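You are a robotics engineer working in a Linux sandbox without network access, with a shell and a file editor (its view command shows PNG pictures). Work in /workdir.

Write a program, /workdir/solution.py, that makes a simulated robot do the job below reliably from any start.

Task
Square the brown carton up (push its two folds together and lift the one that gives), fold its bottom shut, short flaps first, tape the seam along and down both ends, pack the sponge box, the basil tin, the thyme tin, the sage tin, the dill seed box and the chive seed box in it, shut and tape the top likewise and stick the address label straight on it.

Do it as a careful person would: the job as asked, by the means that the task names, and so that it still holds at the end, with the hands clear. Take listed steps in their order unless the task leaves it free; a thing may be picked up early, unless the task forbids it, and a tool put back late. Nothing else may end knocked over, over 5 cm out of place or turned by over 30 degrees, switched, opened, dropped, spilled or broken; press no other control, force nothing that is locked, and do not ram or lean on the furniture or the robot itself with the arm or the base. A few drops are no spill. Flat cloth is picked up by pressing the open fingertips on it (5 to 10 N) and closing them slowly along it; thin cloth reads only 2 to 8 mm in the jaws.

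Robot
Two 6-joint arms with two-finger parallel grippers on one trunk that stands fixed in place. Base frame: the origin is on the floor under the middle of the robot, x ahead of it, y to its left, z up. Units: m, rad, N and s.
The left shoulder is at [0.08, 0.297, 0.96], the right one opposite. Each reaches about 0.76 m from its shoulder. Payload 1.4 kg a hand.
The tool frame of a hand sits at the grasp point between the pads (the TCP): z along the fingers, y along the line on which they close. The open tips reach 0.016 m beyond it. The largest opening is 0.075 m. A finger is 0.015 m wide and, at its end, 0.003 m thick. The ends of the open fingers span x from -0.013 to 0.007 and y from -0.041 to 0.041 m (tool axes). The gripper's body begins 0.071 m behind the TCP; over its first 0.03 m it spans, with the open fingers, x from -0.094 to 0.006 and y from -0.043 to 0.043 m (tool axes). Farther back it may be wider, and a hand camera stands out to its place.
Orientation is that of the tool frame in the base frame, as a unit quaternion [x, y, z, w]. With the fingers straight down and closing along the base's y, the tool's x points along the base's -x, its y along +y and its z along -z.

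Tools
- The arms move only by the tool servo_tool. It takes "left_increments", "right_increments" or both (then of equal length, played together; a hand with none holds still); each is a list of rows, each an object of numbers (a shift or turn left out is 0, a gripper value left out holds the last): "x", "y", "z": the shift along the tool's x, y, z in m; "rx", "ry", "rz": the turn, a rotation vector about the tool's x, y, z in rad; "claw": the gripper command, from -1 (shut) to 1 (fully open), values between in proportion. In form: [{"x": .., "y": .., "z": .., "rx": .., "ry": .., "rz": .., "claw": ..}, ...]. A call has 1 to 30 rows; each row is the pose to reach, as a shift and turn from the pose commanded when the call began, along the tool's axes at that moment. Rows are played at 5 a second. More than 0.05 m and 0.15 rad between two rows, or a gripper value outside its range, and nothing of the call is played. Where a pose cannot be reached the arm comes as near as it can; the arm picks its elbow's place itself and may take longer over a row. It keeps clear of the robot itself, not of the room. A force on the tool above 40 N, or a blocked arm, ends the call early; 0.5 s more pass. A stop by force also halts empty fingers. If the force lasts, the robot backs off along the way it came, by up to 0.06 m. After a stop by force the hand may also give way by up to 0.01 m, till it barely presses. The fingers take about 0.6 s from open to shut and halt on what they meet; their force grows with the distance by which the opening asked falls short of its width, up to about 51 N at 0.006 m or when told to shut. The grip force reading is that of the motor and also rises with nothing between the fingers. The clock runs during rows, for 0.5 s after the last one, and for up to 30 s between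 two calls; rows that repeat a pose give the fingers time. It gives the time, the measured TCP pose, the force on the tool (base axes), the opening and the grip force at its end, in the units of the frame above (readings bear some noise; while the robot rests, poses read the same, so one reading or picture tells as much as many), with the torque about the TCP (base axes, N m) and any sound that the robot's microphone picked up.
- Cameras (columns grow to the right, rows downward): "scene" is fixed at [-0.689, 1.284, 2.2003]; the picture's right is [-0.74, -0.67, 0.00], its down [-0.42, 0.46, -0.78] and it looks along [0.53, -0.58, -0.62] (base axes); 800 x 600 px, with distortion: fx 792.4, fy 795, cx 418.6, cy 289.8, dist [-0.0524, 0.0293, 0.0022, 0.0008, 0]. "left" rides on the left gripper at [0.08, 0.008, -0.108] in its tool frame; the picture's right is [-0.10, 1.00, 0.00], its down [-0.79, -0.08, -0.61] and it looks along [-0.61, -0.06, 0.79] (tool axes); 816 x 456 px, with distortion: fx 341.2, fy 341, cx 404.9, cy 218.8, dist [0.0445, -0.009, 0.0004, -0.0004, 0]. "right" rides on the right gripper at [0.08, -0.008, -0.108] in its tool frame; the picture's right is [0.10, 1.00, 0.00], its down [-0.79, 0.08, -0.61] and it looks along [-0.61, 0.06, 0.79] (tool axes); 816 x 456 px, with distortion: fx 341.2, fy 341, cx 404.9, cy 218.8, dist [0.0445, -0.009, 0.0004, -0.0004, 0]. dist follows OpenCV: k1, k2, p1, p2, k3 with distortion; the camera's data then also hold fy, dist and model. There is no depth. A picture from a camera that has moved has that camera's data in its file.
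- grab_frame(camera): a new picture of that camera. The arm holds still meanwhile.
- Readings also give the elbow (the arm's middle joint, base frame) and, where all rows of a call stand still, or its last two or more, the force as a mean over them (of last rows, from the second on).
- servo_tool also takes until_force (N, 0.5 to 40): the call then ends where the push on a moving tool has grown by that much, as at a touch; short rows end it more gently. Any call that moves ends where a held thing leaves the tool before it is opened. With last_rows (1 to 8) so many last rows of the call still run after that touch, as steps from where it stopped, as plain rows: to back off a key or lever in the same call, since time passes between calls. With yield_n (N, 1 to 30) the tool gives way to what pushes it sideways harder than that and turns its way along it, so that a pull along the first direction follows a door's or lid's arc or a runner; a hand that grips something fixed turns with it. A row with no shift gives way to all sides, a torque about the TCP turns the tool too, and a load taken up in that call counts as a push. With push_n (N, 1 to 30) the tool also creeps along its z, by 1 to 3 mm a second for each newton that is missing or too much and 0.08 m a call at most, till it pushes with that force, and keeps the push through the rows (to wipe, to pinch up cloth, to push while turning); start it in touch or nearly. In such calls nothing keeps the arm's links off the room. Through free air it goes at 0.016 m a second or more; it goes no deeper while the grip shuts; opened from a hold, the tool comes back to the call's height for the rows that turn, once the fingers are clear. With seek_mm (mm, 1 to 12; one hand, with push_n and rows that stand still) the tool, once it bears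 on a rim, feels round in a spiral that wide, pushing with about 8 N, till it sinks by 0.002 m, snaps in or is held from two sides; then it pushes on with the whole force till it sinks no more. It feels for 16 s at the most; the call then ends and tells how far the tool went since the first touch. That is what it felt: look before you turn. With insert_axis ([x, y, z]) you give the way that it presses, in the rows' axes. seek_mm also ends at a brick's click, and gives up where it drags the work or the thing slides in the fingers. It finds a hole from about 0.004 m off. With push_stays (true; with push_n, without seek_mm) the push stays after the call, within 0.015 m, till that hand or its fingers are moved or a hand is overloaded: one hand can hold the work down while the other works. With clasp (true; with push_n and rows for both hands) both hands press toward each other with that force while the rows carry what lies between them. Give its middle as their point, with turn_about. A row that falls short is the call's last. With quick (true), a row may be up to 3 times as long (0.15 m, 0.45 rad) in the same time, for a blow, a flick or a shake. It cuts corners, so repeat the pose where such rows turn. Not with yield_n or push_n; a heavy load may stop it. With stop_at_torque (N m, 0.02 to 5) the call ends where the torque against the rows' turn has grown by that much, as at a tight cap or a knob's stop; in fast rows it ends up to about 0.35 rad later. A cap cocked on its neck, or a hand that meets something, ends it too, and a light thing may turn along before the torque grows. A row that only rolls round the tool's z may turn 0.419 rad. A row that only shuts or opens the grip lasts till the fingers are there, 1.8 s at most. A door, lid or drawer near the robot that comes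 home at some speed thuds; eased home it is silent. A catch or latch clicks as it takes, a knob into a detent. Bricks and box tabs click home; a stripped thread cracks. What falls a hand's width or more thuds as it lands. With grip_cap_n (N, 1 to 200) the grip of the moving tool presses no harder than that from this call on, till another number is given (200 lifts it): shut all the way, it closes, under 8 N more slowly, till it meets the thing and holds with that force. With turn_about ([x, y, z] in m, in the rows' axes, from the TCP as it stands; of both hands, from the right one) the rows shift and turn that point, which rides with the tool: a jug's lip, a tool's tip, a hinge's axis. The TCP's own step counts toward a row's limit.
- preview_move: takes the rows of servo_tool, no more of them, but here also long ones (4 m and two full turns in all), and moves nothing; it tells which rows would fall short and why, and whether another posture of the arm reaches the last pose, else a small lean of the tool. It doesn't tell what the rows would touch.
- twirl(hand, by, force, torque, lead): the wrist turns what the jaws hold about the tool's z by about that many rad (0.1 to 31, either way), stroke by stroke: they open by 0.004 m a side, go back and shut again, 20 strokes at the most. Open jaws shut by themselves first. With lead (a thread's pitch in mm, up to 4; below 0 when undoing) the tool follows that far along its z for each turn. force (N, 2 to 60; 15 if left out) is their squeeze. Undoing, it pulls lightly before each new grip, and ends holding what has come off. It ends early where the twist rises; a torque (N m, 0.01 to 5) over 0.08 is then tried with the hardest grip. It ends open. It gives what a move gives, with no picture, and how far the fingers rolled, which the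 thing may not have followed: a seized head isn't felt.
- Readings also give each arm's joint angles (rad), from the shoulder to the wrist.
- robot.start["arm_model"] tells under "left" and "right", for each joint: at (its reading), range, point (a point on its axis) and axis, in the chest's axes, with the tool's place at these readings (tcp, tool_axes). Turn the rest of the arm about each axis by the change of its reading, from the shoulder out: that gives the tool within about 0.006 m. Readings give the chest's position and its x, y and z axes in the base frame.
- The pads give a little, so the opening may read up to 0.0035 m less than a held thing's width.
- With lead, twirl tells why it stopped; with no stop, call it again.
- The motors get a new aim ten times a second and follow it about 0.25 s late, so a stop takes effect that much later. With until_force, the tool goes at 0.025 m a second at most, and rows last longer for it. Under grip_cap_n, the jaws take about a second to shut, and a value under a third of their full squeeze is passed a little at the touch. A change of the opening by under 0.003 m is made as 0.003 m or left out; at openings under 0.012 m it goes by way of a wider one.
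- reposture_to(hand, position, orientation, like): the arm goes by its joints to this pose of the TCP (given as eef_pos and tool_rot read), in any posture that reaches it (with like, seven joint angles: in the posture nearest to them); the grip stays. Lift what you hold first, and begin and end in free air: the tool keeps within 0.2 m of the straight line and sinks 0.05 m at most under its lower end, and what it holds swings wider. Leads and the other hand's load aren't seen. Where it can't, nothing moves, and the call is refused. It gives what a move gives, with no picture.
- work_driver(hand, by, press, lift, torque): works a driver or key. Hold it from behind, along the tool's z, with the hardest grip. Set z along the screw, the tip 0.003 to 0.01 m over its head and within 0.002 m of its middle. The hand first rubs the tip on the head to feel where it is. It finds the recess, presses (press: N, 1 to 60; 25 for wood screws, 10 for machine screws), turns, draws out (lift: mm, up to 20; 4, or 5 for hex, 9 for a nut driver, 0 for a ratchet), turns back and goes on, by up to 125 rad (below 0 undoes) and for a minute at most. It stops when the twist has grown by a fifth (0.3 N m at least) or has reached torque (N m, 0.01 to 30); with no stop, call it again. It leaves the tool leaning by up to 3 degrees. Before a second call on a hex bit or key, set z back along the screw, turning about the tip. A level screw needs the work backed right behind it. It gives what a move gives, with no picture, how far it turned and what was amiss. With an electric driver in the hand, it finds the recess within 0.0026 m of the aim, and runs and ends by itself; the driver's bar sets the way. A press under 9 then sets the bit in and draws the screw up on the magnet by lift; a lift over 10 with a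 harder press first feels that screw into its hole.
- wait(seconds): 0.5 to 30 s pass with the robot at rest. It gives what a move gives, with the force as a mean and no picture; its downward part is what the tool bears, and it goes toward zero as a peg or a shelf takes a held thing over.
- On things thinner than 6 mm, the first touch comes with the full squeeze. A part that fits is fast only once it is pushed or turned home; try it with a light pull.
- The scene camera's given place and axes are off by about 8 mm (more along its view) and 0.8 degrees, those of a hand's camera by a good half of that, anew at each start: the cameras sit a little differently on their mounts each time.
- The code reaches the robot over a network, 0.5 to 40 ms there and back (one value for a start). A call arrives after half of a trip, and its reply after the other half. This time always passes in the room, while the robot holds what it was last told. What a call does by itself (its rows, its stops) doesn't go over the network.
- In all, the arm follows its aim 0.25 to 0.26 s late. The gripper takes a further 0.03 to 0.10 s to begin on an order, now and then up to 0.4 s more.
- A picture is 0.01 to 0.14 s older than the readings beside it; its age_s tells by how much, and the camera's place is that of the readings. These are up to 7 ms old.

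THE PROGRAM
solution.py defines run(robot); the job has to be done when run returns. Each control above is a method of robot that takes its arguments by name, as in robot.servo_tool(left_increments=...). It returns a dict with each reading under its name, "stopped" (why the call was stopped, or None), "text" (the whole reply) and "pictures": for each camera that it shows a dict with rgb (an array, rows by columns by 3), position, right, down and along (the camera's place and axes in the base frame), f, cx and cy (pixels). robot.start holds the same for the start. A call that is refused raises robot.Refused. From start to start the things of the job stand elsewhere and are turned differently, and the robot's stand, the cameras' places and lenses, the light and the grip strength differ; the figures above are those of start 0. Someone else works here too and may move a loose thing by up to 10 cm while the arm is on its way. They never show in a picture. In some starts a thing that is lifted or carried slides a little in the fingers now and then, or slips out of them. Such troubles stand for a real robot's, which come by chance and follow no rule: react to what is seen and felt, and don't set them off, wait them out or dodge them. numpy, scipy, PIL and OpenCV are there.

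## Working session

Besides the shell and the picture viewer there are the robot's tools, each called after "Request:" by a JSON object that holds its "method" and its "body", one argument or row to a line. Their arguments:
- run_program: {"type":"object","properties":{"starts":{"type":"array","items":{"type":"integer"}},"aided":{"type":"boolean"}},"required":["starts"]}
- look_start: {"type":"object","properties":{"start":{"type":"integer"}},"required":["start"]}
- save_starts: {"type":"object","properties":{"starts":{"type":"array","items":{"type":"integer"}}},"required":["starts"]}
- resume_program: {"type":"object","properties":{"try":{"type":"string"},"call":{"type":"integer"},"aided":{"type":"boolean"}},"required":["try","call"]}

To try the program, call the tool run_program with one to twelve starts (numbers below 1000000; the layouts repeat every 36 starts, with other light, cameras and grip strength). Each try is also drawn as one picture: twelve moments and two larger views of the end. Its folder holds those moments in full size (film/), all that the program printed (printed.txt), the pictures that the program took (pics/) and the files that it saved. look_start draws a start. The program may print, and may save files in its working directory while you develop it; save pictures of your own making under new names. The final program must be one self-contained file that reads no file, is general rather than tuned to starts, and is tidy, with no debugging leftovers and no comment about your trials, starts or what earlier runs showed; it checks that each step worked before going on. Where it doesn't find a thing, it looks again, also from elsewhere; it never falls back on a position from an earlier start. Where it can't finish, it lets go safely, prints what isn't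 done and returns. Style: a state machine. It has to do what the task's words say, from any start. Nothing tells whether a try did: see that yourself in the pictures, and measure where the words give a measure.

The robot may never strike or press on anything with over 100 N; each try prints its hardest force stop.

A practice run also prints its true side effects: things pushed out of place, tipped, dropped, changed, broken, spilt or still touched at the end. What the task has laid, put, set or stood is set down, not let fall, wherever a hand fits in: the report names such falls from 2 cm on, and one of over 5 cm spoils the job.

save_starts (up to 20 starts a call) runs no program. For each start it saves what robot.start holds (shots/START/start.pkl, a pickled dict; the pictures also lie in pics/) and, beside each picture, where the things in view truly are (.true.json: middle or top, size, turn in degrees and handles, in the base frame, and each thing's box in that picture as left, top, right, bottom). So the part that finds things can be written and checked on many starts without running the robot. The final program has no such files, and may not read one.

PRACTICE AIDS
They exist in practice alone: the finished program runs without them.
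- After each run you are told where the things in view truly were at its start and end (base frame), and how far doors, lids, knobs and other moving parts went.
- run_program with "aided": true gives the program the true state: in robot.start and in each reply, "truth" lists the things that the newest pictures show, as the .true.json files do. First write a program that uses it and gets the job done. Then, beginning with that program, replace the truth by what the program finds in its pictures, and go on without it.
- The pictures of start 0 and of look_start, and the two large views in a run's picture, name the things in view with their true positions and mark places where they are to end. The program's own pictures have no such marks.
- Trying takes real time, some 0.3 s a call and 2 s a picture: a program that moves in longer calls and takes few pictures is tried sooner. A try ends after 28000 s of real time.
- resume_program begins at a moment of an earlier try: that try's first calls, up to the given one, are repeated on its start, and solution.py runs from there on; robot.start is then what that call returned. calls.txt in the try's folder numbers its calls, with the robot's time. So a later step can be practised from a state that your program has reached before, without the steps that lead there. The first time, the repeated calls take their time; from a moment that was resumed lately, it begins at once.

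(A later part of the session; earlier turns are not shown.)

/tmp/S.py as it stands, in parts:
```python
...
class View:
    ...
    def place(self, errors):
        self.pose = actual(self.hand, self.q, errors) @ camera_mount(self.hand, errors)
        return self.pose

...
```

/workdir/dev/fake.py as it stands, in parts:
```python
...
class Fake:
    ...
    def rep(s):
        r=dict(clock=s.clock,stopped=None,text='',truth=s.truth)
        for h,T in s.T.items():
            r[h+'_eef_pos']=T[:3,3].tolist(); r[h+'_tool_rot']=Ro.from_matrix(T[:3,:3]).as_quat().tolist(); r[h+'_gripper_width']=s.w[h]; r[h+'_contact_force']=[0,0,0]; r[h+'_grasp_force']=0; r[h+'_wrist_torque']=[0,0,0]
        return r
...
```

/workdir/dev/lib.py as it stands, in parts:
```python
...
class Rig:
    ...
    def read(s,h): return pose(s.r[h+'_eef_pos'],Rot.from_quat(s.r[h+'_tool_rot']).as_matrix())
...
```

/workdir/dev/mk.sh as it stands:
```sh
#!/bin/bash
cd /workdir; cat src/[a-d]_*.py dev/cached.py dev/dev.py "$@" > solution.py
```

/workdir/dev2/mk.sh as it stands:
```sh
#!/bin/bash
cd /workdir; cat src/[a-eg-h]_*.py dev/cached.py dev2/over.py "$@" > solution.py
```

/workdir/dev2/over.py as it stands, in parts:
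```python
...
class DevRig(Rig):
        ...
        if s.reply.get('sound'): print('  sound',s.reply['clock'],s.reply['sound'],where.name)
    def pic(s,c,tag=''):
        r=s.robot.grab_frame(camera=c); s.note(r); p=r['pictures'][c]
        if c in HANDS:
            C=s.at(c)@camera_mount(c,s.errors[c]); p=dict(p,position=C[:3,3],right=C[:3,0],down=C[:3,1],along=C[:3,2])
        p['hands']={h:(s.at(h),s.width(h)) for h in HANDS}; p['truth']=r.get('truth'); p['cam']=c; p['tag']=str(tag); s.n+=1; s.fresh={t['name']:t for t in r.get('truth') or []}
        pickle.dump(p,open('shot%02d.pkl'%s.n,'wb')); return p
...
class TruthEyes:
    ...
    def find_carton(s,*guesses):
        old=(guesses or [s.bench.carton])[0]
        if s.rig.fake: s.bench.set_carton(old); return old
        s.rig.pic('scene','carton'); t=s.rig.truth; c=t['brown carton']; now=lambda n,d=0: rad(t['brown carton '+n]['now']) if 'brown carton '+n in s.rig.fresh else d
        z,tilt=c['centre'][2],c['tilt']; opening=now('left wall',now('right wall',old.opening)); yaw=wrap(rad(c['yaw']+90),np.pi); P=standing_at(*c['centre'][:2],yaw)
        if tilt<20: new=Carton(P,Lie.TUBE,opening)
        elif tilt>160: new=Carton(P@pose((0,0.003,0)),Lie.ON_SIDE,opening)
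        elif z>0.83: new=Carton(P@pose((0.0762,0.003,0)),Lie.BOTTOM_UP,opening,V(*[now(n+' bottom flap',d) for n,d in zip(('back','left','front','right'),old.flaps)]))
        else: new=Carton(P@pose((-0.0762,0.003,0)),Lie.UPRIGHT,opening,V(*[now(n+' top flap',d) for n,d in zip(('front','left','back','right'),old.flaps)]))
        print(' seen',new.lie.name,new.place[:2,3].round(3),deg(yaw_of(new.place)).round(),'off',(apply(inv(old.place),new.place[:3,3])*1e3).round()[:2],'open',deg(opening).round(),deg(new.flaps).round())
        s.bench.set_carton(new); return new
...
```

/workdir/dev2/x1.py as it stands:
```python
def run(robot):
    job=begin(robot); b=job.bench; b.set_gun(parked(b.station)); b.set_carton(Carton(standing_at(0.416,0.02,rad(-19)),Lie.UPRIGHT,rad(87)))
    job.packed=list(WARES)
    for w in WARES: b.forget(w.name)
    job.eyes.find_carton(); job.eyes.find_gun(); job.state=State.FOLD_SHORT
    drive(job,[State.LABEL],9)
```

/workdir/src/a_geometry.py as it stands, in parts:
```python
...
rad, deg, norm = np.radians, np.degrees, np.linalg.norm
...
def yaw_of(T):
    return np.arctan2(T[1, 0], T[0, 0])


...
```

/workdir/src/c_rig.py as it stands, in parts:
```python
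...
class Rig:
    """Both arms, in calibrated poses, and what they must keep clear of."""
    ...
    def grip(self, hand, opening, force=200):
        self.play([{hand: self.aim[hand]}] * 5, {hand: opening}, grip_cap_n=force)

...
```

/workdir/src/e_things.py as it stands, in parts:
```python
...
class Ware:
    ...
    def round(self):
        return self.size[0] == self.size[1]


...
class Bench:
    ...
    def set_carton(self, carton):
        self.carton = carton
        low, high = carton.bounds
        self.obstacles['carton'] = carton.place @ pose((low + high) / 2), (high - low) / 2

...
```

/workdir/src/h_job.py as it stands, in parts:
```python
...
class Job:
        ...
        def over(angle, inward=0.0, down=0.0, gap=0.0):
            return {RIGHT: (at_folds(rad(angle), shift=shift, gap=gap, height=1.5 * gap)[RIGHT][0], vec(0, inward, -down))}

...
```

```bash
cd /workdir; python - <<'E'
p='dev2/over.py'; s=open(p).read()
s=s.replace("    def pic(s,c,tag=''):","""    def grip(s,h,opening,**k):
        Rig.grip(s,h,opening,**k); f=sys._getframe(1)
        if s.fake and opening==0 and f.f_code.co_name in ('take_gun','pick'):
            s.robot.w[h]=f.f_locals['ware'].size[1] if 'ware' in f.f_locals else 0.022; s.reply=s.robot.rep()
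    def pic(s,c,tag=''):""")
s=s.replace("s.bench.set_carton(old); return old","s.bench.set_carton(old); print(' at',old.lie.name,old.place[:2,3].round(3),deg(yaw_of(old.place)).round()); return old")
open(p,'w').write(s)
E
dev2/mk.sh dev2/x1.py; python dev/fake.py 066_start13 packed 2>&1 | tail -40
```

```text
 resumed 066 packed
 at UPRIGHT [0.416 0.02 ] -19.0
MARK FOLD_SHORT0 567.3
 at UPRIGHT [0.392 0.018] 0.0
 at UPRIGHT [0.392 0.018] 0.0
MARK FOLD_LONG2 595.2
 at UPRIGHT [0.392 0.018] 0.0
MARK TAPE4 628.0
 at UPRIGHT [0.428 0.018] 45.0
 at UPRIGHT [0.428 0.018] 45.0
MARK RETURN_GUN6 746.9
MARK LABEL8 766.8
clock 766.7999999999996 cpu 5.539269685745239
```

```bash
cd /workdir; wc -l src/*.py dev2/*; cat dev2/mk.sh; cat dev2/x1.py
```

```text
  126 src/a_geometry.py
  141 src/b_arms.py
  201 src/c_rig.py
  143 src/d_sight.py
  142 src/e_things.py
  157 src/g_touches.py
  409 src/h_job.py
    2 dev2/mk.sh
  119 dev2/over.py
    6 dev2/x1.py
 1446 total
#!/bin/bash
cd /workdir; cat src/[a-eg-h]_*.py dev/cached.py dev2/over.py "$@" > solution.py
def run(robot):
    job=begin(robot); b=job.bench; b.set_gun(parked(b.station)); b.set_carton(Carton(standing_at(0.416,0.02,rad(-19)),Lie.UPRIGHT,rad(87)))
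    job.packed=list(WARES)
    for w in WARES: b.forget(w.name)
    job.eyes.find_carton(); job.eyes.find_gun(); job.state=State.FOLD_SHORT
    drive(job,[State.LABEL],9)
```

Request:
{"method": "resume_program", "body": {
  "try": "066_start13",
  "call": 227,
  "aided": true
}}

```text
start 13: the program crashed; ended at 567 s after 0 calls; force stops 0; side effects: none; picture: runs/067_start13/film.png
truly, at the start (base frame, m): brown carton middle [0.397, 0.074, 0.742], turned -80.0 degrees; sponge box middle [0.458, 0.271, 0.77], turned 175.0 degrees; brown carton inside top [0.353, 0.067, 0.818], turned -80.0 degrees; basil tin middle [0.385, 0.453, 0.765], turned 164.0 degrees; thyme tin middle [0.373, 0.366, 0.765], turned 172.0 degrees; sage tin middle [0.361, 0.279, 0.765], turned -180.0 degrees; dill seed box middle [0.482, 0.442, 0.761], turned 169.0 degrees; chive seed box middle [0.471, 0.36, 0.761], turned 172.0 degrees; address label middle [0.402, -0.449, 0.824], turned -90.0 degrees; brown carton front bottom flap middle [0.309, 0.059, 0.742], turned to 0.0 degrees (shut 90.0, open 0.0); brown carton left bottom flap middle [0.307, 0.094, 0.748], turned to 0.0 degrees (shut 90.0, open 0.0); brown carton back bottom flap middle [0.334, -0.089, 0.751], turned to 0.0 degrees (shut 90.0, open 0.0); goods board middle [0.423, 0.359, 0.744], turned 172.0 degrees; brown carton left wall middle [0.391, 0.109, 0.748], turned to 2.0 degrees (shut 90.0, open 0.0); brown carton back wall middle [0.422, -0.074, 0.751], turned to 178.0 degrees (shut 90.0, open 0.0); brown carton left top flap middle [0.474, 0.123, 0.748], turned to 0.0 degrees (shut 90.0, open 0.0)
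truly, at the end (base frame, m): brown carton middle [0.486, -0.007, 0.792], turned -106.0 degrees; sponge box middle [0.378, 0.033, 0.767], turned 74.0 degrees; basil tin middle [0.483, 0.082, 0.763], turned -23.0 degrees; sage tin middle [0.452, -0.014, 0.762], turned 85.0 degrees; dill seed box middle [0.462, 0.01, 0.791], turned 71.0 degrees; chive seed box middle [0.389, 0.038, 0.8], turned 70.0 degrees; address label middle [0.402, -0.449, 0.824], turned -90.0 degrees; brown carton front top flap middle [0.487, -0.007, 0.881], turned to -1.0 degrees (shut 90.0, open 0.0); brown carton left top flap middle [0.443, 0.118, 0.877], turned to 1.4 degrees (shut 90.0, open 0.0); brown carton back top flap middle [0.338, 0.03, 0.881], turned to 0.8 degrees (shut 90.0, open 0.0); brown carton right top flap middle [0.381, -0.095, 0.877], turned to 1.4 degrees (shut 90.0, open 0.0); brown carton left wall middle [0.443, 0.119, 0.792], turned to 87.4 degrees (shut 90.0, open 0.0); brown carton back wall middle [0.337, 0.03, 0.792], turned to 92.6 degrees (shut 90.0, open 0.0); green tape gun middle [0.283, -0.33, 0.778], turned 60.0 degrees; brown carton left bottom flap middle [0.434, 0.082, 0.746], turned to 89.8 degrees (shut 90.0, open 0.0); brown carton right wall middle [0.38, -0.095, 0.792], turned to 87.4 degrees (shut 90.0, open 0.0)
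truly, parts that move: brown carton front bottom flap turns from 90 (shut) to 0 (open) degrees: 0 at the start, 0 to 90.2 on the way, 90.2 at the end; brown carton left bottom flap turns from 90 (shut) to 0 (open) degrees: 0 at the start, 0 to 89.9 on the way, 89.8 at the end; brown carton back bottom flap turns from 90 (shut) to 0 (open) degrees: 0 at the start, 0 to 90.1 on the way, 90 at the end; brown carton left wall turns from 90 (shut) to 0 (open) degrees: 2 at the start, 2 to 87.4 on the way, 87.4 at the end; brown carton back wall turns from 90 (shut) to 0 (open) degrees: 178 at the start, 92.6 to 178 on the way, 92.6 at the end; brown carton left top flap turns from 90 (shut) to 0 (open) degrees: 0 at the start, 0 to 1.5 on the way, 1.4 at the end; brown carton right top flap turns from 90 (shut) to 0 (open) degrees: 1.4 at the start, 1.4 to 1.4 on the way, 1.4 at the end; brown carton right wall turns from 90 (shut) to 0 (open) degrees: 87.4 at the start, 87.4 to 87.4 on the way, 87.4 at the end
no mark
```

```bash
cd /workdir; cat runs/067_start13/printed.txt | tail -20; cat dev2/over.py
```

```text
no mark
# ---- development overlay
import pickle,glob,time,os,sys,traceback
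np.set_printoptions(precision=4, suppress=True, linewidth=200)
V=vec
class DevRig(Rig):
    def __init__(s,robot):
        s.truth={}; s.n=0; s.marks=[]; s.verbose=True; Rig.__init__(s,robot); s.note(robot.start); s.fake=type(robot).__name__=='Fake'
    def note(s,r):
        for t in r.get('truth') or []:
            s.truth[t['name']]=t
    def play(s,rows,*a,**k):
        where=[f for f in traceback.extract_stack() if f.name not in ('play','move','follow','work','travel','reach','grip')][-1]
        m={h:min(s.margin(h,r[h]) for r in rows[::3]+rows[-1:]) for h in rows[0]}
        for h in m:
            if m[h]<-0.03: print('  limit',h,round(m[h],2),where.name,where.lineno)
        if s.fake:
            for h in rows[0]:
                g=min((s.gap(h,r[h]) for r in rows[::2]+rows[-1:]),key=lambda x:x[1])
                if g[1]<2: print('  gap',h,g,where.name,where.lineno)
        try: Rig.play(s,rows,*a,**k)
        finally:
            s.note(s.reply); log(s,where)
        if s.reply.get('sound'): print('  sound',s.reply['clock'],s.reply['sound'],where.name)
    def grip(s,h,opening,**k):
        Rig.grip(s,h,opening,**k); f=sys._getframe(1)
        if s.fake and opening==0 and f.f_code.co_name in ('take_gun','pick'):
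            s.robot.w[h]=f.f_locals['ware'].size[1] if 'ware' in f.f_locals else 0.022; s.reply=s.robot.rep()
    def pic(s,c,tag=''):
        r=s.robot.grab_frame(camera=c); s.note(r); p=r['pictures'][c]
        if c in HANDS:
            C=s.at(c)@camera_mount(c,s.errors[c]); p=dict(p,position=C[:3,3],right=C[:3,0],down=C[:3,1],along=C[:3,2])
        p['hands']={h:(s.at(h),s.width(h)) for h in HANDS}; p['truth']=r.get('truth'); p['cam']=c; p['tag']=str(tag); s.n+=1; s.fresh={t['name']:t for t in r.get('truth') or []}
        pickle.dump(p,open('shot%02d.pkl'%s.n,'wb')); return p
    def gap(s,h,T,ignore=('carton','table','tray','gun','board')):
        sp=s.shape(h,inverse(h,T)[0]); d={n:s.gaps(sp,[b]).min() for n,b in s.obstacles.items() if not n.startswith(ignore) and not n.endswith(('tin','box'))}
        n=min(d,key=d.get); return n,round(d[n]*1e3)
def brief(truth):
    d={x['name']:x for x in truth or []}
    o=' '.join(n.replace('brown carton ','').replace(' flap','').replace(' bottom','B').replace(' top','T').replace(' wall','W').replace('front','f').replace('back','b').replace('left','l').replace('right','r')+'%.0f'%x['now'] for n,x in sorted(d.items()) if 'now' in x)
    for n in ('brown carton','green tape gun','address label'):
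        c=d.get(n)
        if c: o+=f" |{n.split()[-1]} {c['centre']} {c['yaw']:.0f} {c['tilt']}"
    return o
def log(g,where):
    with open('log.txt','a') as f:
        r=g.reply; f.write(f"{r['clock']:.1f} {where.name}:{where.lineno} {brief(r.get('truth'))} "+' '.join(f"{h[0]}{(apply(g.at(h),FINGERTIP)*1e3).round().astype(int).tolist()}F{np.round(g.force(h)).astype(int).tolist()}w{g.width(h)*1e3:.0f}" for h in HANDS)+(' STOP '+r['stopped'] if r['stopped'] else '')+'\n')
def lookat(h,eye,target,roll):
    f=unit(V(*target)-V(*eye)); return pose(eye,axes(f,np.cross(Z+1e-3*X,f))@Rz(roll))@inv(camera_mount(h))
def peek(g,h,eye,target,tag=''):
    other=g.standing(OTHER[h]); best=[]
    for a in np.arange(0,6.28,0.2):
        T=lookat(h,eye,target,a)@camera_mount(h)@pose(R=Rx(-0.3))@inv(camera_mount(h)); q,m=inverse(h,T)
        best.append((min(m-0.08,0)*3+min(g.clearance(h,q,other=other),0.04)*10-0.02*norm(q-inverse(h,g.aim[h])[0]),a,T))
    sc,a,T=max(best,key=lambda x:x[0]); g.travel(h,T); return g.pic(h,tag)
class TruthEyes:
    def __init__(s,rig,bench): s.rig,s.bench=rig,bench
    def fresh(s,name):
        if name not in {t['name'] for t in s.rig.reply.get('truth') or []}: s.rig.pic('scene',name)
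        return s.rig.truth.get(name)
    def find_carton(s,*guesses):
        old=(guesses or [s.bench.carton])[0]
        if s.rig.fake: s.bench.set_carton(old); print(' at',old.lie.name,old.place[:2,3].round(3),deg(yaw_of(old.place)).round()); return old
        s.rig.pic('scene','carton'); t=s.rig.truth; c=t['brown carton']; now=lambda n,d=0: rad(t['brown carton '+n]['now']) if 'brown carton '+n in s.rig.fresh else d
        z,tilt=c['centre'][2],c['tilt']; opening=now('left wall',now('right wall',old.opening)); yaw=wrap(rad(c['yaw']+90),np.pi); P=standing_at(*c['centre'][:2],yaw)
        if tilt<20: new=Carton(P,Lie.TUBE,opening)
        elif tilt>160: new=Carton(P@pose((0,0.003,0)),Lie.ON_SIDE,opening)
        elif z>0.83: new=Carton(P@pose((0.0762,0.003,0)),Lie.BOTTOM_UP,opening,V(*[now(n+' bottom flap',d) for n,d in zip(('back','left','front','right'),old.flaps)]))
        else: new=Carton(P@pose((-0.0762,0.003,0)),Lie.UPRIGHT,opening,V(*[now(n+' top flap',d) for n,d in zip(('front','left','back','right'),old.flaps)]))
        print(' seen',new.lie.name,new.place[:2,3].round(3),deg(yaw_of(new.place)).round(),'off',(apply(inv(old.place),new.place[:3,3])*1e3).round()[:2],'open',deg(opening).round(),deg(new.flaps).round())
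        s.bench.set_carton(new); return new
    def confirm_carton(s,hands): pass
    def find_gun(s):
        if not s.rig.fake:
            t=s.fresh('green tape gun')
            if t:
                G=standing_at(*t['centre'][:2],rad(t['yaw']),GUN_HEIGHT); print(' gun off',(apply(inv(s.bench.gun),G[:3,3])*1e3).round(),round(deg(apart(G,s.bench.gun)[1])),t['tilt']); s.bench.set_gun(G)
        return s.bench.gun
    def find_hold(s,H):
        if s.rig.fake: return H
        t=s.fresh('green tape gun'); T=s.rig.at(RIGHT)
        def res(x):
            G=T@inv(H)@pose((x[0],0,x[1]),Ry(x[2])); return np.r_[G[:3,3]-t['centre'],apply(G,(-0.093,-0.017,0))-t['handles'][0],0.06*(np.arccos(G[2,2])-rad(t['tilt']))]
        r=least_squares(res,np.zeros(3)); x=r.x; print('  hold',(x*(1e3,1e3,57.3)).round(1),'res',(r.fun*1e3).round(1))
        return H if norm(r.fun)>0.02 else inv(pose((x[0],0,x[1]),Ry(x[2])))@H
    def find_ware(s,ware):
        if not s.rig.fake:
            t=s.fresh(ware.name); s.bench.set_ware(ware,standing_at(*t['centre'][:2],rad(t['yaw']),t['centre'][2]))
        return s.bench.wares[ware.name]
def furnish(job,start):
    sys.path.insert(0,'/workdir/dev'); from lay import layout
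    d=layout(start); b=job.bench; p=pickle.load(open('/workdir/dev/posters.pkl','rb'))[start]; b.set_poster(standing_at(*p))
    L=d.get('address label',dict(centre=[0.45,-0.5],yaw=-90)); b.set_station(standing_at(*L['centre'][:2],rad(L['yaw']+90),GUN_HEIGHT)@pose((0.005,0.137,0))); b.set_gun(b.station)
    W=[w for w in WARES if w.name in d]; A=V(*[w.on_tray for w in W]); P=V(*[d[w.name]['centre'][:2] for w in W]); a,q=A-A.mean(0),P-P.mean(0); yaw=np.arctan2((a[:,0]*q[:,1]-a[:,1]*q[:,0]).sum(),(a*q).sum())
    T=standing_at(*P.mean(0),yaw)@pose((*-A.mean(0),0)); b.set_tray(T)
    for w in WARES: t=d.get(w.name); b.set_ware(w,standing_at(*t['centre'][:2],rad(t['yaw']),t['centre'][2]) if t else T@pose((*w.on_tray,0.009+w.size[2]/2)))
    c=d.get('brown carton',dict(centre={5:[0.5,0.19],17:[0.42,0.06]}.get(start),yaw=-90)); b.set_carton(Carton(standing_at(*c['centre'][:2],rad(c['yaw']+90))))
    lo,hi=b.carton.bounds; b.stands_on_table(b.carton.place@pose((lo+hi)/2),(hi-lo)/2)
def begin(robot,start=13):
    g=DevRig(robot); g.calibrate(np.array(ERR.get(start,np.zeros((2,15))))); b=Bench(g); job=Job(g,b,TruthEyes(g,b)); furnish(job,start); job.state=State.SQUARE
    if robot.start['clock']>0:
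        for f in sorted(glob.glob(f'/workdir/runs/*_start{start}/marks.pkl'),reverse=True):
            m=[x for x in pickle.load(open(f,'rb')) if abs(x['clock']-robot.start['clock'])<0.45 and np.allclose(x['pos'],robot.start['right_eef_pos'],atol=2e-3)]
            if m:
                m=m[-1]; g.aim={h:g.true(h,m['told'][h]) for h in HANDS}; g.truth={**m['truth'],**g.truth}; print(' resumed',f[14:17],m['tag']); g.loads=m['loads']
                if 'carton' in m:
                    b.set_carton(Carton(m['carton'][0],Lie[m['carton'][1]],*m['carton'][2:])); b.set_gun(m['gun']); job.hold=m['hold']; job.packed=[w for w in WARES if w.name in m['packed']]; job.state=State[m['state']]
                    for w in job.packed: b.forget(w.name)
                break
        else: raise SystemExit('no mark')
    return job
def mark(job,tag):
    g=job.rig; c=job.bench.carton
    g.marks.append(pickle.loads(pickle.dumps(dict(tag=tag,clock=g.reply['clock'],pos=g.reply['right_eef_pos'],told={h:g.told(h,g.aim[h]) for h in HANDS},truth=g.truth,loads=g.loads,carton=(c.place,c.lie.name,c.opening,c.flaps),gun=job.bench.gun,hold=job.hold,packed=[w.name for w in job.packed],state=job.state.name)))); pickle.dump(g.marks,open('marks.pkl','wb')); print('MARK',tag,round(g.reply['clock'],1))
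def drive(job,until,limit=40):
    last=None
    for k in range(limit):
        if job.state is not last: mark(job,job.state.name+str(k)); last=job.state
        if job.state in until: return
        job.state=getattr(job,job.state.name.lower())()
```

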